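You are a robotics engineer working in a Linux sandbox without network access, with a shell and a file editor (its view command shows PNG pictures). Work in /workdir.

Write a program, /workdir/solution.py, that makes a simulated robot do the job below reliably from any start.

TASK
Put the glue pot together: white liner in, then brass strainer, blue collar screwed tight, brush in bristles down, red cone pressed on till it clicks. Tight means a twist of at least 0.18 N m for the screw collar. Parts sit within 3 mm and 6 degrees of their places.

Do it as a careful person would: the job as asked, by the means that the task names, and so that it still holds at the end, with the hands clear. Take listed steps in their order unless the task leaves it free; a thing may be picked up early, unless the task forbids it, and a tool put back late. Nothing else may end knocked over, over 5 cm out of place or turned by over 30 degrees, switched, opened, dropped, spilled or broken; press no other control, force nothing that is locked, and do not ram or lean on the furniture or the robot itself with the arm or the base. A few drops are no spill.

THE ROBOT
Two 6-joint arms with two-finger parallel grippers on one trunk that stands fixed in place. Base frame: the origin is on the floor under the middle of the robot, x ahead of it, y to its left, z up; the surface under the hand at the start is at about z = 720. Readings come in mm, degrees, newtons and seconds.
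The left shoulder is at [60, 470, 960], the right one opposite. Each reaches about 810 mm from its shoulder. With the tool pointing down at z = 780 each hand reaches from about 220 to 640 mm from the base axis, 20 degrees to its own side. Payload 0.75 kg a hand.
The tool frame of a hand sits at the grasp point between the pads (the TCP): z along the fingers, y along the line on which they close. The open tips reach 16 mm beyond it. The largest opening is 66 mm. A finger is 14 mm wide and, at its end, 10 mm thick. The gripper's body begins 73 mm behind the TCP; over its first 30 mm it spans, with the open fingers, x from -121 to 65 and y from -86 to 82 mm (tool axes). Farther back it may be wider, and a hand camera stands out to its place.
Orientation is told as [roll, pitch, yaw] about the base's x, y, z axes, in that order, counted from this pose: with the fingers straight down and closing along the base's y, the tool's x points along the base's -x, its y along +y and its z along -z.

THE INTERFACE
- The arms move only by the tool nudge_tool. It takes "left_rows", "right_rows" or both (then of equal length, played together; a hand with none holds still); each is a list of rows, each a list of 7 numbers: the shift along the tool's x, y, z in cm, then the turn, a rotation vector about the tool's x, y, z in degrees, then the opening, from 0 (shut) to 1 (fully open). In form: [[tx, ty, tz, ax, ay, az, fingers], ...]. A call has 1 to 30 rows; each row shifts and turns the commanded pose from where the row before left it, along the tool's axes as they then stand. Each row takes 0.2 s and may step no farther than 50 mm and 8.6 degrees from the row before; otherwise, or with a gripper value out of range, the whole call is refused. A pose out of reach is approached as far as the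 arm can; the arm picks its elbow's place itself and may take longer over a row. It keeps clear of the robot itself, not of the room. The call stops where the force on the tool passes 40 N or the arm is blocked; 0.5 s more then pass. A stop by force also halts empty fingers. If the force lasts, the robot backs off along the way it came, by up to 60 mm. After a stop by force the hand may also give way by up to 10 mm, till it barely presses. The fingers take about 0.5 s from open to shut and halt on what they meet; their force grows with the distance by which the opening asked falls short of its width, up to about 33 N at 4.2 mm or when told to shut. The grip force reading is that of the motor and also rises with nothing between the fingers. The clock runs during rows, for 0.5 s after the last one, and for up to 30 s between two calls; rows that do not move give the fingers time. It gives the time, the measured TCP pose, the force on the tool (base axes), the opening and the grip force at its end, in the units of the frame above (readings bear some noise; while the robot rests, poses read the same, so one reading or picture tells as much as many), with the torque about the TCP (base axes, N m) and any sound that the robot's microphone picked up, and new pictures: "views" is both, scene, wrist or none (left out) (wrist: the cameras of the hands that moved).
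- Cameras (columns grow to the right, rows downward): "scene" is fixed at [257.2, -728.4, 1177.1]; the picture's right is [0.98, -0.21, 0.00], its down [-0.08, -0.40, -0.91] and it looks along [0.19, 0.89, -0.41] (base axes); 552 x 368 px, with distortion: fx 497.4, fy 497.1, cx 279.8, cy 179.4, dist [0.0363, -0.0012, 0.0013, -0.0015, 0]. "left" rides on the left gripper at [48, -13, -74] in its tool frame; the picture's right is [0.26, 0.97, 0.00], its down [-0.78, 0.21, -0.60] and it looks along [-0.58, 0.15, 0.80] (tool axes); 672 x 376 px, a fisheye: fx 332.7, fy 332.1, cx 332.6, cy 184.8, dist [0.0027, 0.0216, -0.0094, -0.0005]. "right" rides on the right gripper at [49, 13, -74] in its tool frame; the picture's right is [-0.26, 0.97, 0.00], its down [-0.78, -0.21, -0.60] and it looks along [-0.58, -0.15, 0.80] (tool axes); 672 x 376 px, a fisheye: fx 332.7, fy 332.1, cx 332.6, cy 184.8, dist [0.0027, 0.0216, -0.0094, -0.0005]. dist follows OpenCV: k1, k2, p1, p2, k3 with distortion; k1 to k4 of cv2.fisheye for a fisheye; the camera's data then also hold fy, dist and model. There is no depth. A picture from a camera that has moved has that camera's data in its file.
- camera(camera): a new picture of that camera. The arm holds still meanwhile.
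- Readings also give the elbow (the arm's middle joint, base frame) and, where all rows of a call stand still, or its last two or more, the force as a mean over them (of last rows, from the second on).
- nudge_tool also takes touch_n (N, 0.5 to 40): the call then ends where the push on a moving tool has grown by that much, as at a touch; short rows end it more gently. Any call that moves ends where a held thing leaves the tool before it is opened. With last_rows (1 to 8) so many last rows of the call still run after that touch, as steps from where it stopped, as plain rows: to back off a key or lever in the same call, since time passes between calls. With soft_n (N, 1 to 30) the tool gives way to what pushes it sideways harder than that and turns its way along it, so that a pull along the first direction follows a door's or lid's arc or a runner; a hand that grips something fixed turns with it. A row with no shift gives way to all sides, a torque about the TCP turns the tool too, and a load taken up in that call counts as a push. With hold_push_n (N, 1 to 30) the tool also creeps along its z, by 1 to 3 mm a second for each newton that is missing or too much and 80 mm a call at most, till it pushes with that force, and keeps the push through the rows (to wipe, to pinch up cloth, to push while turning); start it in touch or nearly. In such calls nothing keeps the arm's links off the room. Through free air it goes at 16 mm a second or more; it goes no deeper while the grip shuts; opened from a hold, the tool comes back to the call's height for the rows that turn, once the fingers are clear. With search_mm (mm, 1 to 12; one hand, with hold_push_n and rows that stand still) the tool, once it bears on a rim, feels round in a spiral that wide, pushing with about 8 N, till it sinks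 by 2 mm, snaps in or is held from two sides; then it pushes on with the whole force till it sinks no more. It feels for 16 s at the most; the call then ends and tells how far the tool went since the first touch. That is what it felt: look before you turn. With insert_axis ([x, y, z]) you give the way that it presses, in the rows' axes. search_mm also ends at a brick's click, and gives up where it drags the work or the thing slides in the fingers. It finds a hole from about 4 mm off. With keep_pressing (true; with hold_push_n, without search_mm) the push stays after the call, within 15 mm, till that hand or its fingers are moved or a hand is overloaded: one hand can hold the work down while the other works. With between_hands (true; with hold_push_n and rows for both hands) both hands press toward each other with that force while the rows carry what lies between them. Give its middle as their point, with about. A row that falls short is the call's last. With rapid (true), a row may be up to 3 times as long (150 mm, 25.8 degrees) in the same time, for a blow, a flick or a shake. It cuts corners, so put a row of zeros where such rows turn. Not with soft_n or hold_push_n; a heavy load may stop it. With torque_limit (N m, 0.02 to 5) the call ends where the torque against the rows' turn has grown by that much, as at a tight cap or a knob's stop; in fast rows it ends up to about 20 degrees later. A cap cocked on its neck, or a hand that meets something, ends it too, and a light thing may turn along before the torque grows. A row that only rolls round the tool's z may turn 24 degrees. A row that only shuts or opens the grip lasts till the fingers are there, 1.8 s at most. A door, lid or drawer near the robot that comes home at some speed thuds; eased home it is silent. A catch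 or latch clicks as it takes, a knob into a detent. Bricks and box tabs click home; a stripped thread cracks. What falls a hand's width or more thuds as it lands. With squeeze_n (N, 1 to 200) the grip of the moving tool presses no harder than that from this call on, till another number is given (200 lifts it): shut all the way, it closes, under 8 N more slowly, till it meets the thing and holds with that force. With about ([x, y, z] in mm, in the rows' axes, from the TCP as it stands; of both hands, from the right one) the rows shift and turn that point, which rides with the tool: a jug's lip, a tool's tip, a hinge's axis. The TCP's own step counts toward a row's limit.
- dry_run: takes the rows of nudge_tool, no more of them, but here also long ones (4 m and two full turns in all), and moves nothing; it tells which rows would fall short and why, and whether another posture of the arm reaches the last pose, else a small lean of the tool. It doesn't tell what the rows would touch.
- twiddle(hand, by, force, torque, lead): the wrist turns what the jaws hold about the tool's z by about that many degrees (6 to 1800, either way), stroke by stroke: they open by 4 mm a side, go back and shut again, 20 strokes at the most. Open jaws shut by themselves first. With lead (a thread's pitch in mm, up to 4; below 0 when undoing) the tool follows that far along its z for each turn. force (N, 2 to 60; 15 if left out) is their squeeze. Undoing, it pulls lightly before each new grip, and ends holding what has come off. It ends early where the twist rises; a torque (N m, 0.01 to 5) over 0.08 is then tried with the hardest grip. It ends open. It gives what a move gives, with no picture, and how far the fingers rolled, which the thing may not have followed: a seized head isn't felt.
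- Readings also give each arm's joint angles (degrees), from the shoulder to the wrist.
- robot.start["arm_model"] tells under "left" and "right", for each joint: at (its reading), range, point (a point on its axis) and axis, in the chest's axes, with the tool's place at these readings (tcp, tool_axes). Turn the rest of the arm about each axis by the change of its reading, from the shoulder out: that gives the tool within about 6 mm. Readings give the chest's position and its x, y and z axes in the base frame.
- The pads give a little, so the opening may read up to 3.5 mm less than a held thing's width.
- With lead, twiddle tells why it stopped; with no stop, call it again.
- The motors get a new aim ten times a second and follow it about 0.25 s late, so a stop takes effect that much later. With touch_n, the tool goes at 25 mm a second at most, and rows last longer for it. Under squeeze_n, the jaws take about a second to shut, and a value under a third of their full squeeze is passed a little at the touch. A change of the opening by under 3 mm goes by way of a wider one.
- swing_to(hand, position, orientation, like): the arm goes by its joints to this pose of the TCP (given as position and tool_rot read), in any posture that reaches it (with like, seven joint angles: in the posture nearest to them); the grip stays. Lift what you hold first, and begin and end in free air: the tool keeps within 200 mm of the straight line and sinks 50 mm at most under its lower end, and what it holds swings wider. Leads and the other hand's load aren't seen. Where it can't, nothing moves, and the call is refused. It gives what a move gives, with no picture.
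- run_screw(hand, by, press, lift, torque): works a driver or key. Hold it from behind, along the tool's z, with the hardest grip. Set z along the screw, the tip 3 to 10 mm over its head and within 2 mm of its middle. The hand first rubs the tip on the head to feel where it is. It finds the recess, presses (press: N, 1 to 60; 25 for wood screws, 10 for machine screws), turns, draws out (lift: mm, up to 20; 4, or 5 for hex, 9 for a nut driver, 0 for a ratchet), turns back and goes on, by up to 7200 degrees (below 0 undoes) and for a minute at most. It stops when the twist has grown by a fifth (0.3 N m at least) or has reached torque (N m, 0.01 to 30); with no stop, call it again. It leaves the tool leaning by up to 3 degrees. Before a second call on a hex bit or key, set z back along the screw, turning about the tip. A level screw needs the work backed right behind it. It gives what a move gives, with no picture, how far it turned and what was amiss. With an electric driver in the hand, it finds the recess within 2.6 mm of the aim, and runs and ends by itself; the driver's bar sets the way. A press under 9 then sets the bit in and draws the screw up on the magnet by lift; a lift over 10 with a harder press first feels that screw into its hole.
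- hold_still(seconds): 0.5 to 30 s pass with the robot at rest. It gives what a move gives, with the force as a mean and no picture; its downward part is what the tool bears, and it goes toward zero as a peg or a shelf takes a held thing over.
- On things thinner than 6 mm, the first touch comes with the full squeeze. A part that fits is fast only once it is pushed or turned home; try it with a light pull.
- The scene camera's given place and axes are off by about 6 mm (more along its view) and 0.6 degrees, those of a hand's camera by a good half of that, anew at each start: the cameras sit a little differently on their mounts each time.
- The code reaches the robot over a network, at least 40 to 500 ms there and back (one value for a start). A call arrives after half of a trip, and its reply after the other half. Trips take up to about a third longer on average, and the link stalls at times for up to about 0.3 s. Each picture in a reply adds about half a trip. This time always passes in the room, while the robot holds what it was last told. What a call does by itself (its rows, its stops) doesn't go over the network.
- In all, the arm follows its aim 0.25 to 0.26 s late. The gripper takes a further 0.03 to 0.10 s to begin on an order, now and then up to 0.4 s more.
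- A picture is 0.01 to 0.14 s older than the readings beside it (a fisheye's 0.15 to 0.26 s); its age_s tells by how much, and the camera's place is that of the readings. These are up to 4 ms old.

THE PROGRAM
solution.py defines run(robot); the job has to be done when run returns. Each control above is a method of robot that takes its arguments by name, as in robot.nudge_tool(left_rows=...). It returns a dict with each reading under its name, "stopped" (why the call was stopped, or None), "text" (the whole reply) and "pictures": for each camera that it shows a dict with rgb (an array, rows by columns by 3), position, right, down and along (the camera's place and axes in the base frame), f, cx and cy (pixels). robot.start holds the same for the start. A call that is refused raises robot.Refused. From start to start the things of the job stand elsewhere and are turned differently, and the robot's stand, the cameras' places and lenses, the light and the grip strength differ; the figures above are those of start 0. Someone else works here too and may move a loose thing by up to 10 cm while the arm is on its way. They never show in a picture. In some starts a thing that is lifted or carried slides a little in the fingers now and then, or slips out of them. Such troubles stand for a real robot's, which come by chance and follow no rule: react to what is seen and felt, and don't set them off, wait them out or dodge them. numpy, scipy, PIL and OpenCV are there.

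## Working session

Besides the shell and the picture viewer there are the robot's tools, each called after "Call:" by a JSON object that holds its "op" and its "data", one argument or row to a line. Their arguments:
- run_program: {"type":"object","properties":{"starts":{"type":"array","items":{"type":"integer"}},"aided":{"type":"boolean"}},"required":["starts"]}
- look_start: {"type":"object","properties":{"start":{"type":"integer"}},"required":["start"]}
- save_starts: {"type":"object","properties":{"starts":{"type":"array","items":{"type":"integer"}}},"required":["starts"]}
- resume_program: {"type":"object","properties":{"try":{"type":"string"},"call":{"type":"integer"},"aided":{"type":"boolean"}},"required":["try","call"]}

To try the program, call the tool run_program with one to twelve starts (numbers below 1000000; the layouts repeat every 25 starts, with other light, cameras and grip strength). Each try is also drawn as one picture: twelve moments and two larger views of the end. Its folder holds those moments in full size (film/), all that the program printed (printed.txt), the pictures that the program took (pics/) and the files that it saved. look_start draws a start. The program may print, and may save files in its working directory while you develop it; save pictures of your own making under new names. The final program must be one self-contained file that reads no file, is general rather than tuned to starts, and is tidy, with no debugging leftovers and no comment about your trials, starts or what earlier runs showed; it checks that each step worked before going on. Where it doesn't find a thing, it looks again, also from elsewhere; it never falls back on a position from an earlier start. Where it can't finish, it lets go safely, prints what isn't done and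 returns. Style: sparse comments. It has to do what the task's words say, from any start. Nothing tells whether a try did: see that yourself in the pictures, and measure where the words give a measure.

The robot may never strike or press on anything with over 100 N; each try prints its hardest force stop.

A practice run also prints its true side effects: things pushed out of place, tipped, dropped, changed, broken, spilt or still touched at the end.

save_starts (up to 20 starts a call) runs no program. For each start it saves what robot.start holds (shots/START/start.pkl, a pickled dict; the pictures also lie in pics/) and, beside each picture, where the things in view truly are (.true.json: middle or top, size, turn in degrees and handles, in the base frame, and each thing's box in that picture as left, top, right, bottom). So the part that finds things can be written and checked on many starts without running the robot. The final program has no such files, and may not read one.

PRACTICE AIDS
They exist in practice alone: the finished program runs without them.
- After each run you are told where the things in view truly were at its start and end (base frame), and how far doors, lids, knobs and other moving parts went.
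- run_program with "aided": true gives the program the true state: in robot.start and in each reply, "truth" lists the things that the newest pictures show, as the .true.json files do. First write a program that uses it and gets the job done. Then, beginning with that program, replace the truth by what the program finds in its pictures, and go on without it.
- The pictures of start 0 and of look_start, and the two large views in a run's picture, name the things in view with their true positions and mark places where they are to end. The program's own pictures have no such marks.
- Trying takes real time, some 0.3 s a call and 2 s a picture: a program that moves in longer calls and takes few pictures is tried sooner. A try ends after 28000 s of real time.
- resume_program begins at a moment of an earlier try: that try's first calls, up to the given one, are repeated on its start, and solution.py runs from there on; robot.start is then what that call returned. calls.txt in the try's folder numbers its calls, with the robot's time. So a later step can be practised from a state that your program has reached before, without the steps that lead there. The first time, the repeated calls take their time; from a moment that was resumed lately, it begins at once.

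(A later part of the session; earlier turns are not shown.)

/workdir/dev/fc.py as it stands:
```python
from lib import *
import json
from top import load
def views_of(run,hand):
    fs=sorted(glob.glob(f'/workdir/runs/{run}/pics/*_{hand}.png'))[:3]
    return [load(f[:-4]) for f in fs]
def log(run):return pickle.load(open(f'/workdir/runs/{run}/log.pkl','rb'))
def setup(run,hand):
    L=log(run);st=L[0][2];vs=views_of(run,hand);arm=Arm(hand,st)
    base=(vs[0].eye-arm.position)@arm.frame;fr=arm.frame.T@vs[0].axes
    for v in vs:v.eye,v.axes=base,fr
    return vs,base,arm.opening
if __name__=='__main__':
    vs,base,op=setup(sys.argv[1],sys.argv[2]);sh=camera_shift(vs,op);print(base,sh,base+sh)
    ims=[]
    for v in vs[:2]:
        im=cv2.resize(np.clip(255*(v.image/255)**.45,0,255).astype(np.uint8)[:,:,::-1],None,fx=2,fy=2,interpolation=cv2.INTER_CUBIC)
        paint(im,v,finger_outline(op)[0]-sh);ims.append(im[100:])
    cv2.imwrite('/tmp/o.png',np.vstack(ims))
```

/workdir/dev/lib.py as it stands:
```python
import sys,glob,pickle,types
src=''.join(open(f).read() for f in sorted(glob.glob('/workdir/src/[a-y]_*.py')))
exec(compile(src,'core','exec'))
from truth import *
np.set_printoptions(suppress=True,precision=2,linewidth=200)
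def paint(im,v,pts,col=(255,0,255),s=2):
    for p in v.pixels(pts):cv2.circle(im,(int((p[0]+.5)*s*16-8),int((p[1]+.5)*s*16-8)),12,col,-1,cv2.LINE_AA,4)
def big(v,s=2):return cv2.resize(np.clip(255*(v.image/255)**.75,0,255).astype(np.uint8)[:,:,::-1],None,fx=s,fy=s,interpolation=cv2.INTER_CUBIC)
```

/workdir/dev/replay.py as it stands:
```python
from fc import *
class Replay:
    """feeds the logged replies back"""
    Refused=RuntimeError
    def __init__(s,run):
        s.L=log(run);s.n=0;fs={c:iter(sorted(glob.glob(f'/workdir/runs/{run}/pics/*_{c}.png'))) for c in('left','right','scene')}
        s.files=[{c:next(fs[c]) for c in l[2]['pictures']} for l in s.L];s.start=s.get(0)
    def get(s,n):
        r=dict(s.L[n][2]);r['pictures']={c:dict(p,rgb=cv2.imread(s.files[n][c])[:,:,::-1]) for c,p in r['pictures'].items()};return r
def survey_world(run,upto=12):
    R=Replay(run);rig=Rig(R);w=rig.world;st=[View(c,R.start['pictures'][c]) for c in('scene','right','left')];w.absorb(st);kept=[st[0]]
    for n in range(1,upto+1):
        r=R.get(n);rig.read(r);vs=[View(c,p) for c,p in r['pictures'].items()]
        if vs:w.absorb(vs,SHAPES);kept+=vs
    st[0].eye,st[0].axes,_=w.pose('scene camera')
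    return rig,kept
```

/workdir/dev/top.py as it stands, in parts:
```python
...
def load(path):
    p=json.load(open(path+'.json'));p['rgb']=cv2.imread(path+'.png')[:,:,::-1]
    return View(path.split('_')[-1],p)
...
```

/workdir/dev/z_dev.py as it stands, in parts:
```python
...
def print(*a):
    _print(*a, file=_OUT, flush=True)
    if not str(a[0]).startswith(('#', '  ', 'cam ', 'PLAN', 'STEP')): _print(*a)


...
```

```bash
cd /workdir && cat src/d_world.py
```

```text
# How far a thing may shift and turn: on the pot, on something under it, and in the fingers.
SETTLED, PROPPED = [2, 2, 8, 3, 3, 0], [5, 5, 8, 6, 6, 0]
SLID, SWUNG = [5, 2, 6, 3, 8, 3], [20, 1, 20, 3, 40, 3]


class Node:
    """A pose that is reckoned from that of its carrier."""

    def __init__(self, block, carrier, base, frame):
        self.block, self.carrier, self.base, self.frame = block, carrier, base, frame


class World:
    """A Kalman filter for the errors of arms and cameras and for the poses of the things."""
    ARM_SPREAD = [1.5] * 6 + [0.01, 0.7, 0.7, 2, 2, 0.01]
    WANDER = np.array([0.6] * 3 + [0.15] * 3)
    NAMES = ["table", "scene camera", "left camera", "right camera", *SHAPES]
    SIZE = 36 + 6 * len(NAMES)

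    def __init__(self, arms, start):
        self.arms, self.nodes, self.seen, self.round = arms, {}, {}, 0
        self.blocks = {hand: slice(18 * k, 18 * k + 18) for k, hand in enumerate(HANDS)}
        self.errors, self.spread = np.zeros(36), np.zeros((self.SIZE, self.SIZE))
        self.chart, self.upset = None, set()
        self.put("table", None, TABLE * UP, np.eye(3), [0.01, 0.01, 3, 0.05, 0.05, 0.01])
        view = View("scene", start["pictures"]["scene"])
        self.put("scene camera", None, view.eye, view.axes, [7] * 3 + [0.7] * 3)
        for hand, arm in arms.items():
            self.spread[self.blocks[hand], self.blocks[hand]] = np.diag(np.r_[self.ARM_SPREAD, self.WANDER] ** 2)
            view = View(hand, start["pictures"][hand])
            self.put(hand + " camera", hand, (view.eye - arm.position) @ arm.frame, arm.frame.T @ view.axes,
                     [4] * 3 + [0.4] * 3)

    def put(self, name, carrier, base, frame, sigmas):
        first = 36 + 6 * self.NAMES.index(name)
        block = slice(first, first + 6)
        self.nodes[name] = Node(block, carrier, np.array(base, float), frame)
        self.spread[block], self.spread[:, block] = 0, 0
        self.loosen(name, sigmas)

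    def loosen(self, name, sigmas):
        block = self.nodes[name].block
        self.spread[block, block] += np.diag(np.square(sigmas))

    def hand_over(self, name, carrier, sigmas):
        (base, frame, _), (origin, axes, _) = self.pose(name), self.pose(carrier)
        self.put(name, carrier, (base - origin) @ axes, axes.T @ frame, sigmas)

    def set_down(self, name, base, frame, doubt):
        """Notes that the thing rests on the table about here."""
        shape, axis = SHAPES[name], frame[:, 2]
        place, lies = (base + axis * shape.height / 2) * [1, 1, 0], abs(axis[2]) < 0.7
        frame = shape.lying(bearing(axis)) if lies else np.eye(3) if axis[2] > 0 else DOWN
        self.put(name, "table", shape.resting(place, frame), frame,
                 [doubt, doubt] + ([1, 2, 2, 20] if lies else [0.1] * 4))

    def forget(self, name):
        self.nodes.pop(name, None)
        self.seen.pop(name, None)

    def carrier(self, name):
        return self.nodes[name].carrier if name in self.nodes else None

    def things(self):
        return [name for name in SHAPES if name in self.nodes]

    def carried_by(self, carrier):
        return [name for name in self.things() if self.carrier(name) == carrier]

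    def pose(self, name):
        """Position and axes, and how the filter's state shifts and turns them."""
        effect = np.zeros((6, self.SIZE))
        if name is None:
            return np.zeros(3), np.eye(3), effect
        if name in HANDS:
            arm, (offset, flex, wander) = self.arms[name], self.errors[self.blocks[name]].reshape(3, 6)
            moments = arm.chain.weight_moments(arm.q)
            position, frame, jacobian = arm.chain.forward(arm.q + offset + flex * moments)
            effect[:, self.blocks[name]] = np.hstack([jacobian, jacobian * moments, np.eye(6)])
            return position + wander[:3], rot(wander[3:]) @ frame, effect
        node = self.nodes[name]
        origin, axes, effect = self.pose(node.carrier)
        effect = carried(axes @ node.base) @ effect
        effect[:, node.block] += turned(axes)
        return origin + axes @ node.base, axes @ node.frame, effect

    def relative(self, name, to):
        """Like pose, but as seen from another node and in its axes."""
        (base, frame, effect), (origin, axes, own) = self.pose(name), self.pose(to)
        return (base - origin) @ axes, axes.T @ frame, turned(axes.T) @ (effect - carried(base - origin) @ own)

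    def doubt(self, name, to):
        effect = self.relative(name, to)[2]
        return effect @ self.spread @ effect.T

    def offsets(self, hand):
        return self.errors[self.blocks[hand]][:6]

    def joints_for(self, hand, position, frame, near=None):
        """The joint readings at which the tool truly has this pose."""
        chain, (offset, flex, wander) = self.arms[hand].chain, self.errors[self.blocks[hand]].reshape(3, 6)
        near = chain.posture(position, frame) if near is None else near + offset
        q, miss = chain.inverse(position - wander[:3], rot(-wander[3:]) @ frame, near)
        if miss > 1:
            raise Trouble(f"the {hand} hand cannot reach that far")
        return q - offset - flex * chain.weight_moments(q - offset)

    def moved(self, hand, distance):
        block = slice(self.blocks[hand].stop - 6, self.blocks[hand].stop)
        keep = np.exp(-distance / 200 - 0.04 * min(distance, 1))
        self.errors[block] *= keep
        self.spread[block] *= keep
        self.spread[:, block] *= keep
        self.spread[block, block] += np.diag((1 - keep ** 2) * self.WANDER ** 2)
        for name in self.carried_by(hand):
            self.loosen(name, np.sqrt(min(distance, 100) / 100) * np.array([0.3, 0.1, 0.3, 0.3, 0.6, 0.3]))

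    def fuse(self, observe):
        total = np.zeros(self.SIZE)
        for _ in range(3):
            miss, effect, noise = observe()
            gain = np.linalg.solve(effect @ self.spread @ effect.T + noise, effect @ self.spread).T
            step = gain @ (miss + effect @ total) - total
            total += step
            self.errors += step[:36]
            for node in self.nodes.values():
                node.base, node.frame = node.base + step[node.block][:3], rot(step[node.block][3:]) @ node.frame
        keep = np.eye(self.SIZE) - gain @ effect
        self.spread = keep @ self.spread @ keep.T + gain @ noise @ gain.T

    def surprise(self, observe):
        miss, effect, noise = observe()
        return np.sqrt(miss @ np.linalg.solve(effect @ self.spread @ effect.T + noise, miss))

    def measure(self, sighting):
        """The sighting as a measurement of the thing's pose from the camera."""
        view, axes = sighting.view, turned(sighting.view.axes)
        base, axis = (sighting.base - view.eye) @ view.axes, sighting.frame[:, 2] @ view.axes
        noise = np.linalg.inv(axes.T @ sighting.information @ axes + 1e-4 * np.eye(6))
        rest = noise @ axes.T @ sighting.gradient
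        noise = noise * 0.05 * (2 + sighting.count / 12) / sighting.match ** 2
        noise[:3, :3] += np.outer(base, base) * 0.003 ** 2 + np.eye(3) * (0.1 ** 2 + 0.0006 ** 2 * base @ base)
        noise[3:, 3:] += np.eye(3) * 0.2 ** 2

        def observe():
            at, frame, effect = self.relative(sighting.name, view.camera + " camera")
            return np.r_[base - at, rotvec(turn_onto(frame[:, 2], axis))] + rest, effect, noise
        return observe

    def see_fingers(self, hand, views, openings):
        """Finds the camera's place on its hand from pictures of the empty fingers."""
        camera = self.nodes[hand + " camera"]
        for view in views:
            view.eye, view.axes = camera.base, camera.frame
        tips = (FINGER_TIP - camera.base - camera_shift(views, openings)) @ camera.frame

        def observe():
            at, _, effect = self.relative(hand, hand + " camera")
            lever = FINGER_TIP @ self.nodes[hand + " camera"].frame
            return tips - at - lever, (carried(lever) @ effect)[:3], np.diag([0.3, 0.4, 0.8]) ** 2
        self.fuse(observe)

    def aim_view(self, view):
        view.eye, view.axes, _ = self.pose(view.camera + " camera")
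        view.hands = [(FINGERS if hand == view.camera else FINGERS + BODY, *self.pose(hand)[:2], arm.opening)
                      for hand, arm in self.arms.items()]

    def sighting(self, view, name, base, frame):
        others = [(SHAPES[thing], *self.pose(thing)[:2]) for thing in self.things() if thing != name]
        return Sighting(view, name, base, frame, [o for o in others if may_hide(o[1], base, view.eye)])

    def track(self, view, name, slack=None):
        """Fits the thing near its expected pose; slack widens the search, in its carrier's axes."""
        (base, frame, _), axes = self.pose(name), turned(view.axes)
        spread = axes @ self.doubt(name, view.camera + " camera") @ axes.T + np.diag([0.4] * 3 + [0.5] * 3) ** 2
        if slack is not None:
            axes = turned(self.pose(self.nodes[name].carrier)[1])
            spread = spread + axes @ np.diag(np.square(slack)) @ axes.T
        ray, distance = unit(base - view.eye), np.linalg.norm(base - view.eye)
        across = np.linalg.svd(ray[None])[2][1:]
        reach = 3 * np.sqrt(np.linalg.eigvalsh(across @ spread[:3, :3] @ across.T)[-1])
        if reach / distance * view.focal[0] < 6:
            return self.sighting(view, name, base, frame).fit(4 * spread)
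        depths = min(int(2 * np.sqrt(ray @ spread[:3, :3] @ ray) / (0.04 * distance)), 4)
        guesses = [self.sighting(view, name, base + 0.04 * distance * k * ray, frame).slide(across, reach)
                   for k in range(-depths, depths + 1)]
        return max(guesses, key=lambda s: s.promise).fit(4 * spread)

    def search(self, view, name, fallen):
        """Looks for the thing anywhere on the table: standing, or also lying and upside down."""
        shape, height, level, found = SHAPES[name], self.pose("table")[0][2], np.eye(3)[:2], []

        def places(upright):
            return candidates(view, name, height, upright, self.chart)

        def guess(place, frame, reach):
            return self.sighting(view, name, shape.resting(place, frame), frame).slide(level, reach)

        for place, frame in product(places(True), (np.eye(3), DOWN)[:1 + fallen]):
            found.append(guess(place, frame, 16).fit(np.diag([10, 10, 10, 3, 3, 1.0]) ** 2))
        for place in places(False) if fallen else ():
            guesses = [guess(place, shape.lying(heading), 0.4 * shape.height + 5) for heading in range(0, 360, 15)]
            for sighting in sorted(guesses, key=lambda s: -s.promise)[:4]:
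                found.append(sighting.fit(np.diag([10, 10, 5, 5, 5, 10.0]) ** 2, (8, 6, 4, 3, 2, 2)))
        return found

    def accept(self, sighting, observe, *slacks):
        """Takes the sighting in. If it is clear but surprising, the thing has moved: by one slack after the other."""
        for slack in slacks:
            if sighting.sure() and self.surprise(observe) > 4.2:
                self.loosen(sighting.name, slack)
        if self.surprise(observe) > (6 if sighting.sure() else 4.2):
            return False
        self.fuse(observe)
        self.seen[sighting.name] = self.seen[sighting.view.camera] = self.round
        return True

    def regain(self, view, name):
        """Fits a thing that may have slid or swung between the fingers."""
        (base, frame, _), (position, axes, _) = self.pose(name), self.pose(self.carrier(name))
        guesses = [self.sighting(view, name, position + turn @ (base - position), turn @ frame).slide(axes.T[::2], 18)
                   for turn in (rot(swing * axes[:, 1]) for swing in range(-48, 49, 8))]
        spread = turned(axes) @ np.diag([5, 2, 5, 3, 8, 3.0]) ** 2 @ turned(axes).T
        return max((guess.fit(spread, (8, 6, 4, 3, 2, 2)) for guess in sorted(guesses, key=lambda s: -s.promise)[:4]),
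                   key=lambda s: s.match * (s.count >= 40))

    def locate(self, view, name, wanted):
        """The best sighting of the thing in the view, if it is any good."""
        self.aim_view(view)
        carrier = self.carrier(name)
        found = [self.track(view, name)] if carrier else []
        if carrier == view.camera and not found[0].sure():
            again = self.regain(view, name)
            found = [again] if again.match > found[0].match + 0.05 else found
            found[0].bar = 0.55 if found[0].count > 150 else 0.7
        elif carrier == "pot" and wanted and not found[0].sure():
            found.append(self.track(view, name, SETTLED))
        elif not carrier or carrier == "table" and not found[0].sure() and (wanted or found[0].count >= 40):
            found += [] if name in self.upset else self.search(view, name, False)
        return max((s for s in found if s.fair()), key=lambda s: s.match + s.sure(), default=None)

    def relocate(self, sighting, observe):
        """Takes in the sighting of a thing on the table, which may be new, or have been moved or upset."""
        name, spread, nodes = sighting.name, self.spread.copy(), dict(self.nodes)
        if name not in nodes or self.surprise(observe) > 4.2:
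            self.set_down(name, sighting.base, sighting.frame, 80)
        if not self.accept(sighting, observe, *([] if name == "pot" else [PROPPED])) and name in nodes:
            self.spread, self.nodes = spread, nodes

    def occupied(self, point, name):
        """Whether the point lies inside a thing other than this one."""
        poses = {thing: self.pose(thing) for thing in self.things() if thing not in (name, "holder")}
        return any(SHAPES[thing].distance((point - base) @ frame) < 0 for thing, (base, frame, _) in poses.items())

    def seek(self, views, name):
        """Looks for a thing that may have fallen, and takes the pose that explains most of a picture."""
        found = []
        for view in views:
            self.aim_view(view)
            found += self.search(view, name, True) + ([self.track(view, name)] if name in self.nodes else [])
        best = max((s for s in found if s.fair() and not self.occupied(s.middle(), name)),
                   key=Sighting.evidence, default=None)
        if best and best.sure():
            self.upset.add(name)
            self.relocate(best, self.measure(best))

    def unsettle(self):
        for block in self.blocks.values():
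            self.spread[block, block] += np.diag(np.r_[self.ARM_SPREAD, self.WANDER] ** 2)
        self.loosen("scene camera", [7] * 3 + [0.7] * 3)
        for name in self.carried_by("table"):
            self.loosen(name, [10, 10, 0, 0, 0, 0])

    def absorb(self, views, wanted=()):
        """Takes in what the views show. Where several things seem to have moved at once, the camera is off."""
        self.round += 1
        for name in self.carried_by("table"):
            self.loosen(name, [0.1, 0.1, 0, 0, 0, 0])
        for name in wanted:
            if name in self.upset and self.carrier(name) in (None, "table"):
                self.seek(views, name)
        for view in views:
            strays = []
            for name in sorted(SHAPES, key=lambda name: self.carrier(name) not in HANDS):
                sighting, carrier = self.locate(view, name, name in wanted), self.carrier(name)
                if not sighting:
                    continue
                observe = self.measure(sighting)
                if not carrier:
                    self.relocate(sighting, observe)
                elif carrier != "table":
                    self.accept(sighting, observe, *([SETTLED] if carrier == "pot" else [SLID, SWUNG]))
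                elif not self.accept(sighting, observe) and sighting.sure():
                    strays.append((sighting, observe))
            if len(strays) > 1:
                self.unsettle()
            for stray in sorted(strays, key=lambda stray: self.surprise(stray[1])):
                self.relocate(*stray)

    def shows(self, name):
        """Whether the last look has shown this thing, or has shown this camera anything."""
        return self.seen.get(name) == self.round
```

```bash
cd /workdir && cat src/a_geo.py
```

```text
"""Assembles the glue pot: liner, strainer, screw collar, brush and cone cap.

All parts are turned shapes. Their outlines are fitted to the pictures, and one Kalman
filter draws from these fits both the places of the parts and the errors of arms and cameras.
Units: mm, degrees, newtons.
"""
import re
from collections import namedtuple
from contextlib import suppress
from copy import copy
from functools import reduce
from itertools import combinations, product

import cv2
import numpy as np
from scipy import ndimage
from scipy.spatial import ConvexHull, cKDTree

TABLE = 720.0
RAD = np.pi / 180
UP = np.array([0.0, 0.0, 1.0])
DOWN = np.diag([-1.0, 1.0, -1.0])
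HANDS = ("left", "right")


class Trouble(Exception):
    """A step has failed, but may be tried again."""


class NoWay(Trouble):
    """Going by what has been seen so far, there is no way to do a step at this place."""

    def __init__(self, reason, place):
        super().__init__(reason)
        self.place = place


class GiveUp(Exception):
    """The job cannot be finished."""


def other(hand):
    return HANDS[hand == "left"]


def rot(vector):
    return cv2.Rodrigues(np.asarray(vector, float) * RAD)[0]


def rotvec(matrix):
    skew = np.array([matrix[2, 1] - matrix[1, 2], matrix[0, 2] - matrix[2, 0], matrix[1, 0] - matrix[0, 1]]) / 2
    if np.trace(matrix) > 2.99:
        return skew / RAD
    return cv2.Rodrigues(matrix)[0].ravel() / RAD


def squared_up(matrix):
    u, _, vt = np.linalg.svd(np.asarray(matrix, float))
    return u @ vt


def unit(vector):
    return vector / (np.linalg.norm(vector, axis=-1, keepdims=True) + 1e-12)


def angle(a, b):
    return np.arccos(np.clip(unit(a) @ unit(b), -1, 1)) / RAD


def bearing(vector):
    return np.arctan2(vector[1], vector[0]) / RAD


def turn_onto(a, b):
    return rot(unit(np.cross(a, b)) * angle(a, b))


def axes_along(axis, side):
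    across = unit(side - (side @ axis) * axis)
    return np.column_stack([np.cross(across, axis), across, axis])


def carried(offset):
    """Maps a small shift and turn at one point to those at a point this far from it."""
    out = np.eye(6)
    out[:3, 3:] = np.cross(np.eye(3), offset).T * RAD
    return out


def turned(matrix):
    return np.kron(np.eye(2), matrix)


def spaced(count):
    return (np.arange(count) + 0.5) / count


class Shape:
    """A turned part. Profile rows: radius, height, whether that circle shows. Slope: of its axis when it lies."""

    def __init__(self, profile, patches, slope=0):
        table = np.array(profile, float)
        self.r, self.z, self.shows = table[:, 0], table[:, 1], table[:, 2] > 0
        self.radius, self.height = self.r.max(), self.z.max()
        self.patches, self.slope = np.array(patches, float), slope
        steps = set(zip(np.maximum(self.r[1:], self.r[:-1]), np.maximum(self.z[1:], self.z[:-1])))
        self.bulk = np.array([a for a in steps if not any(b != a and b[0] >= a[0] and b[1] >= a[1] for b in steps)]).T
        self.hull = np.array([[r * np.cos(phi), r * np.sin(phi), z] for r, top in self.bulk.T
                              for z in (0, top / 2, top) for phi in 2 * np.pi * spaced(12)])

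    def lying(self, heading):
        return rot([0, 0, heading]) @ rot([0, 90 - self.slope, 0])

    def resting(self, place, frame):
        """Where the foot is when the part rests with these axes on the place."""
        axis = frame[:, 2]
        return place - axis * [1, 1, 0] * self.height / 2 + (self.r * np.hypot(*axis[:2]) - self.z * axis[2]).max() * UP

    def hides(self, points, eye):
        """Which of the points (in the part's frame) the part hides from the eye."""
        ray = unit(eye - points)
        (x, y, z), (dx, dy, dz) = points.T[:, :, None], ray.T[:, :, None]
        r0, r1, z0, z1 = self.r[:-1], self.r[1:], self.z[:-1], self.z[1:]
        flat = z0 == z1
        t = (z0[flat] - z) / np.where(np.abs(dz) < 1e-9, 1e-9, dz)
        r = np.hypot(x + t * dx, y + t * dy)
        hidden = ((t > 0.8) & ((r - r0[flat]) * (r - r1[flat]) < 0)).any(1)
        r0, r1, z0, z1 = r0[~flat], r1[~flat], z0[~flat], z1[~flat]
        slope = (r1 - r0) / (z1 - z0)
        r = r0 + slope * (z - z0) - 0.15 * np.sign(z1 - z0)
        a = dx * dx + dy * dy - (slope * dz) ** 2 + 1e-12
        b = x * dx + y * dy - r * slope * dz
        disc = b * b - a * (x * x + y * y - r * r)
        for sign in (-1, 1):
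            t = (sign * np.sqrt(np.abs(disc)) - b) / a
            hidden |= ((disc > 0) & (t > 0.8) & ((z + t * dz - z0) * (z + t * dz - z1) < 0)).any(1)
        return hidden

    def outline(self, eye, step):
        """Points and tangents of the rims and flanks that show from the eye."""
        points, tangents = [], []
        for r, z in zip(self.r[self.shows], self.z[self.shows]):
            phi = 2 * np.pi * spaced(max(12, int(2 * np.pi * r / step)))
            points.append(np.c_[r * np.cos(phi), r * np.sin(phi), np.full(len(phi), z)])
            tangents.append(np.c_[-np.sin(phi), np.cos(phi), np.zeros(len(phi))])
        for r0, r1, z0, z1 in zip(self.r, self.r[1:], self.z, self.z[1:]):
            if z1 - z0 < 4:
                continue
            ratio = (r0 + (r1 - r0) * (eye[2] - z0) / (z1 - z0)) / (np.hypot(*eye[:2]) + 1e-9)
            if abs(ratio) >= 1:
                continue
            share = spaced(max(1, int(0.8 * (z1 - z0) / step)))[:, None]
            for phi in np.arctan2(eye[1], eye[0]) + np.array([-1, 1]) * np.arccos(ratio):
                low, high = (np.array([r * np.cos(phi), r * np.sin(phi), z]) for r, z in ((r0, z0), (r1, z1)))
                points.append(low + share * (high - low))
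                tangents.append(np.tile(unit(high - low), (len(share), 1)))
        points, tangents = np.vstack(points), np.vstack(tangents)
        seen = ~self.hides(points, eye)
        return points[seen], tangents[seen]

    def distance(self, points):
        """How far the points (in the part's frame) are from the part, taken as solid from its foot up."""
        r, z = np.hypot(points[..., :1], points[..., 1:2]), points[..., 2:]
        gaps = np.stack([r - self.bulk[0], np.maximum(z - self.bulk[1], -z)])
        return (np.linalg.norm(np.maximum(gaps, 0), axis=0) + np.minimum(gaps.max(0), 0)).min(-1)

    def skin(self, azimuth, grown=0.0):
        """Points on the coloured patches that face the azimuth, or beside the flanks if grown."""
        r, z = self.patches.T
        turns = np.array([-90, 90] if grown else [-55, -25, 0, 25, 55]) * RAD
        phi = np.asarray(azimuth)[..., None] + np.repeat(turns, len(r))
        r, z = np.tile(r + grown, len(turns)), np.tile(z, len(turns))
        return np.stack([r * np.cos(phi), r * np.sin(phi), z + 0 * phi], -1)


SHAPES = {
    "pot": Shape([(0, 0, 0), (58.5, 0, 1), (58.5, 12.6, 1), (25.8, 12.6, 1), (26, 67.2, 1), (26, 77, 1),
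                  (22.7, 77, 1), (22.7, 10, 0), (0, 10, 0)],
                 [(54, 12.6), (46, 12.6), (36, 12.6), (26, 22), (26, 60)]),
    "liner": Shape([(0, 0, 0), (22.2, 2, 1), (22.2, 60.5, 0), (25.4, 60.5, 1), (25.4, 70.4, 1), (19, 70.4, 1),
                    (19, 3, 0), (0, 3, 0)],
                   [(22, 10), (22, 25), (22, 40), (25, 65), (22, 70.4)], slope=3),
    "strainer": Shape([(0, 0, 0), (18.5, 2, 1), (18.5, 61.4, 0), (24.8, 61.4, 1), (24.8, 69.4, 1),
                       (16.8, 69.4, 1), (16.8, 3, 0), (0, 3, 0)],
                      [(18, 10), (18, 25), (18, 40), (24.5, 65), (21, 69.4)], slope=6),
    "collar": Shape([(0, 25, 0), (12.1, 25, 1), (26.6, 25, 0), (26.6, 0, 1), (29.6, 0, 1), (29.6, 29.7, 1),
                     (17.3, 29.7, 1), (17.3, 38.5, 0), (16.3, 39.6, 1), (12.1, 39.6, 1), (12.1, 26, 0), (0, 26, 0)],
                    [(29, 7), (29, 20), (26, 29.7), (21, 29.7), (15, 39.6)]),
    "brush": Shape([(0, 0, 0), (8.6, 2.5, 1), (8.6, 21, 0), (7.6, 21, 0), (7.6, 40, 0), (6.7, 40, 0), (6.7, 78.5, 0),
                    (15.4, 78.5, 0), (15.4, 80.5, 1), (7.9, 80.5, 1), (7.9, 110.5, 0), (6.5, 113.5, 1), (0, 113.5, 0)],
                   [(8, 10), (6.5, 50), (7.5, 92), (7.5, 104), (3, 113.5)], slope=5),
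    "cone": Shape([(0, 16, 0), (17.6, 16, 0), (17.6, 0, 1), (21, 0, 1), (21, 16, 0), (12.4, 56, 1), (0, 56, 0)],
                  [(21, 7), (20, 20), (17, 34), (14, 48), (6, 56)], slope=-12),
    "holder": Shape([(0, 0, 0), (29.6, 0, 0), (29.6, 6.2, 1), (13.3, 6.2, 1), (13.3, 57.6, 1), (11.2, 57.6, 1),
                     (11.2, 6, 0), (0, 6, 0)],
                    [(27, 6.2), (23, 6.2), (18, 6.2), (13, 25), (13, 45)]),
}


class Solid:
    """A convex piece of the hand, in the tool frame. A finger's piece has a side and moves with the opening."""

    def __init__(self, corners, side=0):
        corners = np.array(corners, float) * [1, side or 1, 1]
        self.way = np.array([0, side / 2, 0])
        self.planes = np.unique(ConvexHull(corners).equations.round(6), axis=0)
        self.points = np.vstack([np.linspace(a, b, 2 + int(np.linalg.norm(b - a) / 18))
                                 for a, b in combinations(corners, 2) if np.isclose(a, b, atol=20).any()])

    def hides(self, points, eye, opening):
        height = (points - opening * self.way) @ self.planes[:, :3].T + self.planes[:, 3]
        rate = (eye - points) @ self.planes[:, :3].T
        crossing = -height / np.where(np.abs(rate) < 1e-9, 1e-9, rate)
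        enters = np.where(rate < 0, crossing, 0).max(1)
        return np.maximum(enters, 0) < np.where(rate >= 0, crossing, 1).min(1)


FINGER_TIP = np.array([3.0, 0.0, 10.0])
FINGER_EDGE = np.array([[16.8, 19.7, -25], [8.6, 1.9, 16], [8.6, 0.1, 16], [-1.2, 0.1, 16], [-18.5, 4.7, -35]])
BLADE = [[9.4, -0.4, 16.8], [9.4, 2.6, 16.8], [-2, -0.4, 16.8], [-2, 2.6, 16.8],
         [25, 5, -55], [24, 34, -55], [-26, 6, -55], [-26, 34, -55]]
KNUCKLE = [[x, y, z] for x, z in ((20, -36), (31, -47), (33, -62), (20, -75), (0, -55)) for y in (4, 37)]
FINGERS = [Solid(corners, side) for corners in (BLADE, KNUCKLE) for side in (-1, 1)]
BODY = [Solid(list(product(*spans))) for spans in (
    ((-42, 36), (-87, 87), (-104, -70)),  # rail
    ((30, 66), (-28, 28), (-92, -60)),  # camera
    ((-123, -25), (-28, 28), (-150, -85)),  # bracket
    ((-32, 32), (-34, 34), (-230, -100)))]  # wrist


def hand_points(opening):
    return np.vstack([solid.points + opening * solid.way for solid in FINGERS + BODY])


class Chain:
    """The six joints of one arm."""
    USED = [0, 1, 3, 4, 5, 6]

    def __init__(self, model, chest):
        self.rest = np.array(model["at"])[self.USED]
        self.points = np.array(model["point"])[self.USED] + chest
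        self.axes = unit(np.array(model["axis"])[self.USED])
        self.limits = np.array(model["range"])[self.USED]
        self.tcp = np.array(model["tcp"]) + chest
        self.frame = squared_up(np.array(model["tool_axes"]).T)
        self.shoulder = self.points[1]
        self.wrist = (self.points[4] - self.tcp) @ self.frame
        self.links = np.linalg.norm(np.diff(self.points[[1, 2, 4]], axis=0), axis=1)
        self.senses = np.round([self.axes[0, 2], 1, 1, self.axes[3] @ unit(self.points[4] - self.points[2]),
                                1, self.axes[5] @ self.frame[:, 2]])
        self.zero = self.rest[:3] - self.arm_angles(self.points[4])

    def forward(self, q):
        """The tool's position and axes, and how each joint shifts and turns them."""
        turn, shift, axes, points = np.eye(3), np.zeros(3), [], []
        for axis, point, change in zip(self.axes, self.points, q - self.rest):
            axes.append(turn @ axis)
            points.append(turn @ point + shift)
            step = rot(axis * change)
            shift = shift + turn @ (point - step @ point)
            turn = turn @ step
        position, axes = turn @ self.tcp + shift, np.array(axes)
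        return position, turn @ self.frame, np.vstack([np.cross(axes, position - points).T * RAD, axes.T])

    def inverse(self, position, frame, q):
        """Joint angles near q for the pose, and by how much they miss it."""
        q = np.array(q, float)
        for _ in range(40):
            at, axes, jacobian = self.forward(q)
            miss = np.r_[position - at, rotvec(frame @ axes.T)]
            if np.abs(miss).max() < 2e-3:
                break
            step = np.linalg.solve(jacobian.T @ jacobian + 1e-3 * np.eye(6), jacobian.T @ miss)
            q += step * min(1, 15 / np.abs(step).max())
        return q, np.abs(miss).max()

    def arm_angles(self, wrist):
        """The first three joints for this place of the wrist, but for a constant."""
        (x, y, z), (upper, fore) = wrist - self.shoulder, self.links
        span = np.clip(np.linalg.norm([x, y, z]), 50, upper + fore - 0.1)
        lift = np.arctan2(z, np.hypot(x, y)) + np.arccos((upper ** 2 + span ** 2 - fore ** 2) / (2 * upper * span))
        bend = np.arccos((upper ** 2 + fore ** 2 - span ** 2) / (2 * upper * fore))
        return np.array([np.arctan2(y, x), -lift, -bend]) / RAD * self.senses[:3]

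    def posture(self, position, frame):
        """Rough joint angles for the pose, with the elbow up and the forearm rolled least."""
        q = np.zeros(6)
        q[:3] = self.zero + self.arm_angles(position + frame @ self.wrist)
        turns = [rot(axis * change) for axis, change in zip(self.axes, q - self.rest)]
        m = (reduce(np.matmul, turns) @ self.frame).T @ frame
        sense = np.sign(m[0, 2] + 1e-9)
        q[3:] = np.array([np.arctan2(sense * m[1, 2], sense * m[0, 2]), sense * np.arccos(np.clip(m[2, 2], -1, 1)),
                          np.arctan2(sense * m[2, 1], -sense * m[2, 0])]) / RAD * self.senses[3:]
        return q

    def stretch(self, position, frame):
        return np.linalg.norm(position + frame @ self.wrist - self.shoulder)

    def weight_moments(self, q):
        _, frame, jacobian = self.forward(q)
        return -(carried(frame @ [0, 0, -110]) @ jacobian)[2] / RAD / 300
```

```bash
cd /workdir && ls runs | tail -15; head -40 runs/029_start45/debug.txt; cat dev/z_dev.py; cat dev/rg.py
```

```text
028_start26
028_start33
028_start34
029_start34
029_start35
029_start36
029_start37
029_start38
029_start39
029_start40
029_start41
029_start42
029_start43
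029_start44
029_start45
    see #0 s:pot(197,0.92,0.9) s:lin(108,0.94,0.5) s:str(108,0.89,2.6) s:col(88,0.93,0.7) s:bru(58,0.94,1.3) l:pot(121,0.95,0.8) l:lin(87,0.91,2.2) l:str(69,0.85,0.7) r:pot(261,0.79,1.4) r:lin(120,0.85,1.8) r:str(97,0.85,1.8) r:col(158,0.86,2.1) r:bru(85,0.87,1.2) r:con(58,1.00,1.2)
        pot*[376.1 133.2 718.8][ 0. -0.]
#1 t9.3 nudge l n13  p[ 328.8  305.9 1052.5] F[-7.7  3.5 -3.5] Tz0.02 op52.8/0.0 
#3 t12.2 nudge l n26  p[ 329.   306.8 1093.6] F[-6.8  3.6 -5.4] Tz0.02 op38.0/0.1 ['left hand out of reach, approached as far as the arm can: row 4 (row 4: joint 5 at its end (1 is at the shoulder); short by 3.0 mm and 0.0 degrees)']
Giving up: out of reach.
#4 t19.2 nudge r n30  p[ 375.3 -330.8 1010.4] F[6.3 1.3 2.3] Tz0.08 op66.0/0.0 
#5 t21.7 nudge r n9  p[ 355.9 -364.2  994.9] F[6.8 0.5 1.5] Tz0.11 op66.0/0.1 
#6 t27.7 nudge l n26  p[353.3 436.  989.5] F[7.8 0.3 2. ] Tz-0.03 op38.0/0.0 
Not done: liner, strainer, collar, brush, cone.
real 49 cpu 7 calls 6


# ---- development wrapper ----
import pickle, time, traceback, os, sys
cv2.setNumThreads(1)
np.set_printoptions(suppress=True, precision=1, linewidth=220)
_NAMES = {'glue pot': 'pot', 'liner': 'liner', 'strainer': 'strainer', 'pot brush': 'brush', 'screw collar': 'collar', 'cone cap': 'cone', 'brush holder': 'holder'}
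_LOG = []
_T = {}
_OUT = open('debug.txt', 'w')
_print = print


def print(*a):
    _print(*a, file=_OUT, flush=True)
    if not str(a[0]).startswith(('#', '  ', 'cam ', 'PLAN', 'STEP')): _print(*a)


class _P(pickle.Pickler):
    def persistent_id(s, o):
        if isinstance(o, type) and globals().get(o.__name__) is o: return o.__name__
        if isinstance(o, _Spy): return 'ROBOT'


def _save(job):
    start, job.start = job.start, None
    _P(open(f'state{len(_LOG) - 1}.pkl', 'wb')).dump(job)
    job.start = start
    print('  STATE', len(_LOG) - 1)


def _load(path, robot):
    class U(pickle.Unpickler):
        def persistent_load(s, k): return robot if k == 'ROBOT' else globals()[k]
    return U(open(path, 'rb')).load()


def _strip(r):
    r = dict(r)
    r['pictures'] = {c: {k: v for k, v in p.items() if k != 'rgb'} for c, p in (r.get('pictures') or {}).items()}
    return r


class _Spy:
    def __init__(s, robot):
        s.robot, s.start, s.Refused, s.n = robot, robot.start, robot.Refused, 0
        _LOG.append(('start', {}, _strip(robot.start)))

    def __getattr__(s, m):
        def call(**kw):
            r = getattr(s.robot, m)(**kw)
            s.n += 1
            _LOG.append((m, kw, _strip(r)))
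            for t in r.get('truth') or []:
                if t['name'] in _NAMES: _T[_NAMES[t['name']]] = (s.n, t)
            extra = [l for l in r['text'].split('\n') if l and not l.startswith(('left_', 'right_', 'chest', 'time')) and 'joints allow' not in l and 'camera' not in l]
            if 'views' not in kw:
                h = kw.get('hand') or ('left' if 'left_rows' in kw else 'right')
                opts = ' '.join(f'{k[:6]}={v}' for k, v in kw.items() if not k.endswith('_rows') and k not in ('hand', 'insert_axis'))
                print(f"#{s.n} t{r['time']} {m[:5]} {h[0]} n{len(kw.get(h + '_rows', []))} {opts or ''} p{np.array(r[h + '_position'])} F{np.array(r[h + '_wrist_force'])} Tz{r[h + '_wrist_torque'][2]} op{r[h + '_opening']}/{r[h + '_finger_force']} {extra or ''}")
            elif extra: print(f'#{s.n}', extra)
            return r
        return call


def _wrap(cls, name, before=None, after=None):
    f = getattr(cls, name)

    def g(self, *a, **k):
        if before: before(self, *a, **k)
        out = f(self, *a, **k)
        if after: after(self, out, *a, **k)
        return out
    setattr(cls, name, g)


_S = []
_wrap(World, 'accept', before=lambda w, s, o, *slacks: _S.append(f"{s.view.camera[0]}:{s.name[:3]}({s.count},{s.match:.2f},{w.surprise(o):.1f})"))
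_wrap(World, 'unsettle', before=lambda w: _S.append('UNSETTLE'))
_wrap(World, 'relocate', before=lambda w, s, o: s.name in w.nodes and _S.append(f'STRAY{w.surprise(o):.1f}'))


def _after_absorb(w, out, views, wanted=()):
    print('    see', f'#{len(_LOG) - 1}', ' '.join(_S)); _S.clear()
    line = []
    for n in w.things():
        node = w.nodes[n]
        b, f, _ = w.pose(n)
        if node.carrier in HANDS or n == 'pot' or n in wanted and len(wanted) < 3 or n in w.carried_by('pot')[-1:]:
            t = ''
            if n in _T and _T[n][0] == len(_LOG) - 1:
                tt = _T[n][1]; t = f" T{(np.array(tt['centre']) - b - f[:, 2] * SHAPES[n].height / 2)}t{tt['tilt']}y{tt['yaw']:.0f}"
            rel = ''
            if node.carrier in HANDS:
                rel = f" in{node.base}{node.frame[:, 2] / RAD}"
                if 'pot' in w.nodes and np.linalg.norm(b[:2] - w.pose('pot')[0][:2]) < 30: rel += f" pot{b - w.pose('pot')[0]}"
            if node.carrier == 'pot': rel = f" at{node.base}"
            line.append(f"{n[:3]}{'*' if w.shows(n) else '?'}{b}{f[:2, 2] / RAD}{rel}{t}")
    print('       ', ' | '.join(line))


_wrap(World, 'absorb', after=_after_absorb)
_wrap(World, 'see_fingers', before=lambda w, h, *a: print('cam before', w.nodes[h + ' camera'].base), after=lambda w, o, h, *a: print('cam after', w.nodes[h + ' camera'].base))
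_wrap(Planner, 'choose', after=lambda j, out, n, c, *a, grasps=GRASPS: print('PLAN', n, out[0], 'grasp', grasps[c.argmin() % len(grasps)], 'cost', round(c.min()), 'heading', round(bearing(-out[2][:, 0]))))
_wrap(Job, 'miss', after=lambda j, out, *a: print('    miss', np.array(out)))
_wrap(Job, 'seating', after=lambda j, out, n: print('    seating', n, np.array(out)))
for _m in 'find pick put_down insert slide_pot stroke push_home'.split():
    _wrap(Job, _m, before=lambda j, *a, _m=_m, **k: print('STEP', _m, *[x for x in a if isinstance(x, str)]))
_wrap(Job, 'advance', after=lambda j, *a, **k: _save(j))
_run = run


def run(robot):
    t0 = time.time()
    spy = _Spy(robot)
    try:
        globals().get('_experiment', _run)(spy)
    except Exception:
        print(traceback.format_exc())
    print('real', round(time.time() - t0), 'cpu', round(time.process_time()), 'calls', spy.n)
    pickle.dump(_LOG, open('log.pkl', 'wb'))
from replay import *
import time,copy as cp
def load(path):
    class U(pickle.Unpickler):
        def persistent_load(s,k):return None if k=='ROBOT' else globals()[k]
    return U(open(path,'rb')).load()
if __name__=='__main__':
  rng=np.random.default_rng(0)
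  for run in sys.argv[1:]:
    R=Replay(run)
    for f in sorted(glob.glob(f'/workdir/runs/{run}/state*.pkl')):
        j=load(f);w=j.world;n=int(f.split('state')[1][:-4])
        for h in HANDS:
            for name in w.carried_by(h):
                r=R.get(n)
                if h not in r['pictures']:continue
                v=View(h,r['pictures'][h]);out=[];t=time.time()
                for k in range(6):
                    w2=cp.deepcopy(w);nd=w2.nodes[name];sw=rng.uniform(-35,35);T=rot([0,sw,0]);d=rng.uniform(-12,12,3)*[1,0,1]
                    nd.base,nd.frame=T@nd.base+d,T@nd.frame
                    ok=w2.notice(v,name,False,False)
                    out.append(f"{'ok' if ok else 'NO'} {np.linalg.norm(nd.base-w.nodes[name].base):.1f}/{angle(nd.frame[:,2],w.nodes[name].frame[:,2]):.1f}")
                print(run,n,name,' | '.join(out),round((time.time()-t)/6,1),flush=True)
```

```bash
cd /workdir && cat > dev/st.py <<'E'
import glob,pickle,numpy as np
seen={}
for d in sorted(glob.glob('/workdir/runs/0[12]*_start*')):
    try:L=pickle.load(open(d+'/log.pkl','rb'))
    except Exception: continue
    n=int(d.split('start')[1]); s=L[0][2]
    if s['time']>0: continue
    seen[n]=(s['left_position'],s['left_tool_rot'],s['right_position'],s['right_tool_rot'])
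for n in sorted(seen):print(n,n%25,*seen[n])
E
python dev/st.py; cat dev/replay.py; cat dev/p0.py
```

```text
0 0 [336.9, 110.0, 1022.3] [0.7, 0.4, -0.1] [364.8, -205.0, 1023.0] [-0.4, 0.5, 0.0]
1 1 [393.7, 266.2, 986.2] [0.4, 0.6, -0.1] [336.2, -110.1, 1003.9] [-0.7, 0.4, 0.0]
2 2 [343.5, 238.9, 1033.0] [0.5, 0.5, -0.1] [346.6, -71.4, 990.8] [-0.6, 0.5, 0.0]
3 3 [340.2, 242.7, 1018.4] [0.3, 0.3, 0.0] [352.5, -26.9, 999.4] [-0.7, 0.4, 0.1]
4 4 [322.5, 145.6, 1022.5] [0.5, 0.4, -0.1] [337.3, -108.0, 1035.0] [-0.6, 0.4, 0.0]
5 5 [364.9, 205.3, 1038.8] [0.4, 0.4, 0.0] [339.7, -99.2, 986.8] [-0.6, 0.4, 0.0]
6 6 [425.0, 310.3, 971.1] [0.3, 0.6, -0.1] [280.9, -71.0, 1039.5] [-0.7, 0.2, 0.0]
7 7 [374.1, 284.0, 1046.4] [0.3, 0.5, -0.1] [350.4, -50.7, 1001.5] [-0.7, 0.5, 0.1]
8 8 [350.7, 51.2, 1016.4] [0.7, 0.5, -0.1] [462.8, -353.1, 1012.5] [-0.1, 0.7, 0.1]
9 9 [390.2, 263.3, 1039.7] [0.3, 0.5, -0.1] [340.2, -97.0, 1025.3] [-0.6, 0.5, 0.1]
10 10 [357.0, 219.0, 1045.7] [0.5, 0.5, -0.1] [335.7, -112.0, 998.6] [-0.5, 0.4, 0.0]
11 11 [340.8, 96.3, 1042.8] [0.6, 0.5, -0.1] [405.4, -252.7, 1029.4] [-0.4, 0.6, 0.0]
12 12 [380.5, 173.9, 966.2] [0.5, 0.5, -0.1] [313.9, -163.3, 1066.6] [-0.5, 0.4, 0.1]
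13 13 [391.1, 148.3, 968.2] [0.4, 0.4, -0.1] [326.9, -136.0, 995.0] [-0.6, 0.4, 0.0]
14 14 [420.5, 235.0, 1008.6] [0.3, 0.6, -0.1] [326.1, -137.7, 1059.3] [-0.6, 0.5, 0.1]
15 15 [279.1, 80.5, 1064.1] [0.6, 0.3, -0.1] [326.5, -135.2, 1033.2] [-0.5, 0.4, 0.1]
16 16 [389.5, 152.2, 964.7] [0.5, 0.5, -0.1] [333.4, -119.8, 1010.9] [-0.6, 0.4, 0.0]
17 17 [437.3, 269.0, 1001.1] [0.3, 0.5, -0.1] [396.8, -132.3, 969.6] [-0.6, 0.4, 0.1]
18 18 [390.6, 148.9, 965.3] [0.5, 0.5, -0.1] [375.0, -184.8, 961.2] [-0.5, 0.5, 0.0]
19 19 [319.7, 153.1, 1024.4] [0.6, 0.4, -0.1] [324.7, -140.9, 1060.4] [-0.5, 0.5, 0.1]
20 20 [365.7, 446.9, 964.5] [0.1, 0.6, -0.2] [287.7, 26.8, 934.5] [-0.8, 0.4, 0.2]
21 21 [315.3, 161.0, 1045.2] [0.5, 0.5, -0.1] [385.7, -160.1, 973.1] [-0.5, 0.6, 0.0]
22 22 [360.9, 301.1, 1065.1] [0.2, 0.6, 0.0] [285.4, -49.3, 1056.4] [-0.6, 0.4, 0.1]
23 23 [353.0, 20.1, 958.8] [0.8, 0.5, -0.2] [441.5, -373.3, 1057.2] [-0.3, 0.5, 0.1]
24 24 [337.4, 107.3, 1045.6] [0.5, 0.4, 0.0] [364.8, -203.7, 1036.3] [-0.4, 0.4, 0.1]
26 1 [341.1, 243.0, 1067.0] [0.4, 0.4, -0.1] [348.3, -62.0, 997.7] [-0.7, 0.4, 0.1]
33 8 [342.1, 90.9, 987.1] [0.7, 0.5, 0.0] [349.4, -229.3, 1021.7] [-0.3, 0.5, 0.1]
34 9 [466.3, 306.5, 974.3] [0.2, 0.6, -0.1] [278.4, -80.6, 1060.9] [-0.7, 0.4, 0.1]
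35 10 [315.3, 162.4, 1050.3] [0.6, 0.4, 0.0] [331.4, -124.7, 1000.1] [-0.5, 0.4, 0.0]
36 11 [351.2, 44.3, 968.5] [0.7, 0.5, -0.1] [351.5, -227.0, 1055.1] [-0.4, 0.5, 0.0]
37 12 [335.9, 114.4, 1045.6] [0.6, 0.4, 0.0] [362.9, -206.7, 980.3] [-0.4, 0.5, 0.1]
38 13 [385.6, 161.5, 976.9] [0.5, 0.5, -0.1] [323.6, -143.9, 1064.6] [-0.6, 0.5, 0.0]
39 14 [415.3, 200.4, 979.0] [0.4, 0.6, -0.1] [338.7, -101.5, 982.1] [-0.5, 0.4, 0.2]
40 15 [341.1, 97.0, 1039.7] [0.6, 0.3, -0.1] [430.0, -222.7, 969.7] [-0.3, 0.6, 0.0]
41 16 [277.0, 87.3, 1059.3] [0.6, 0.3, 0.0] [363.6, -207.1, 1057.4] [-0.4, 0.3, 0.0]
42 17 [358.1, 215.9, 1000.5] [0.3, 0.4, -0.1] [426.5, -754.3, 959.3] [0.5, 0.7, -0.1]
43 18 [324.3, 143.6, 1060.1] [0.5, 0.4, 0.0] [330.5, -127.6, 1010.1] [-0.6, 0.4, 0.0]
44 19 [380.9, 172.4, 968.5] [0.6, 0.5, -0.1] [325.6, -139.0, 1060.8] [-0.5, 0.4, 0.1]
45 20 [352.1, 445.9, 1057.6] [0.1, 0.6, -0.1] [290.1, 3.7, 1039.1] [-0.8, 0.4, 0.1]
from fc import *
class Replay:
    """feeds the logged replies back"""
    Refused=RuntimeError
    def __init__(s,run):
        s.L=log(run);s.n=0;fs={c:iter(sorted(glob.glob(f'/workdir/runs/{run}/pics/*_{c}.png'))) for c in('left','right','scene')}
        s.files=[{c:next(fs[c]) for c in l[2]['pictures']} for l in s.L];s.start=s.get(0)
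    def get(s,n):
        r=dict(s.L[n][2]);r['pictures']={c:dict(p,rgb=cv2.imread(s.files[n][c])[:,:,::-1]) for c,p in r['pictures'].items()};return r
def survey_world(run,upto=12):
    R=Replay(run);rig=Rig(R);w=rig.world;st=[View(c,R.start['pictures'][c]) for c in('scene','right','left')];w.absorb(st);kept=[st[0]]
    for n in range(1,upto+1):
        r=R.get(n);rig.read(r);vs=[View(c,p) for c,p in r['pictures'].items()]
        if vs:w.absorb(vs,SHAPES);kept+=vs
    st[0].eye,st[0].axes,_=w.pose('scene camera')
    return rig,kept
from lib import *
import time
class R:pass
def fake(s):
    r=R();r.start=start(s);j=Job(r);T=start_truth(s);w=j.world
    for n in SHAPES:
        if n in T:w.put(n,'table',[*T[n]['centre'][:2],0],np.eye(3),[1]*6)
    sw=T['gluer switch']['centre'] if 'gluer switch' in T else {15:(682,255),19:(682,305)}[s]
    C=Chart.__new__(Chart);cells=np.moveaxis(np.indices((150,260)),0,-1)*5+C.FIRST;x,y=cells[...,0],cells[...,1]
    bare=(x>sw[0]-325)&(x<sw[0]+90)&~((x>sw[0]-45)&(y>sw[1]-45))&(y>sw[1]-850)&(y<sw[1]+340);front=x<sw[0]-180
    C.margins=[5*(ndimage.distance_transform_edt(f)-ndimage.distance_transform_edt(~f)) for f in(bare,bare|front)]
    C.places=np.dstack([cells,0*x+720.])[::3,::3].reshape(-1,3);w.chart=C
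    return j
def tilt_of(held):return np.arctan2(-held[1][0],-held[1][2])/RAD
if __name__=='__main__':
  for s in (map(int,sys.argv[1:]) if sys.argv[1:] else range(25)):
    j=fake(s);P=j.planner;w=j.world
    t=time.time();out=[]
    for n in ORDER:
        pot=w.pose('pot')[0]
        if n=='collar' and not P.upright_hand(pot):
            try:
                pl=P.pot_place();sp=w.carried_by('pot');c=sum(P.costs('pot',(b,UP),sp) for b in (pot,pl))
                out.append(f'SLIDE {np.linalg.norm(pl-pot):.0f} {HANDS[c.argmin()//len(GRASPS)][0]}{GRASPS[c.argmin()%len(GRASPS)][0]} c{c.min():.0f}');w.set_down('pot',pl,np.eye(3),1)
            except Trouble as e:out.append(str(e))
        try:
            h,held,near=P.pickup(n);c=P.at_pot(n,h,held)[0]
            out.append(f'{n[:3]} {h[0]}{tilt_of(held):.0f}'+(' RELAY '+str(P.stopover(n,h,held)[0][0]) if c==np.inf else f' c{c:.0f}'))
        except Trouble as e:out.append(n+' NONE')
        w.put(n,'pot',PARTS[n].seat*UP,np.eye(3),[1]*6)
    print(s,' | '.join(out),round(time.time()-t,1),flush=True)
```

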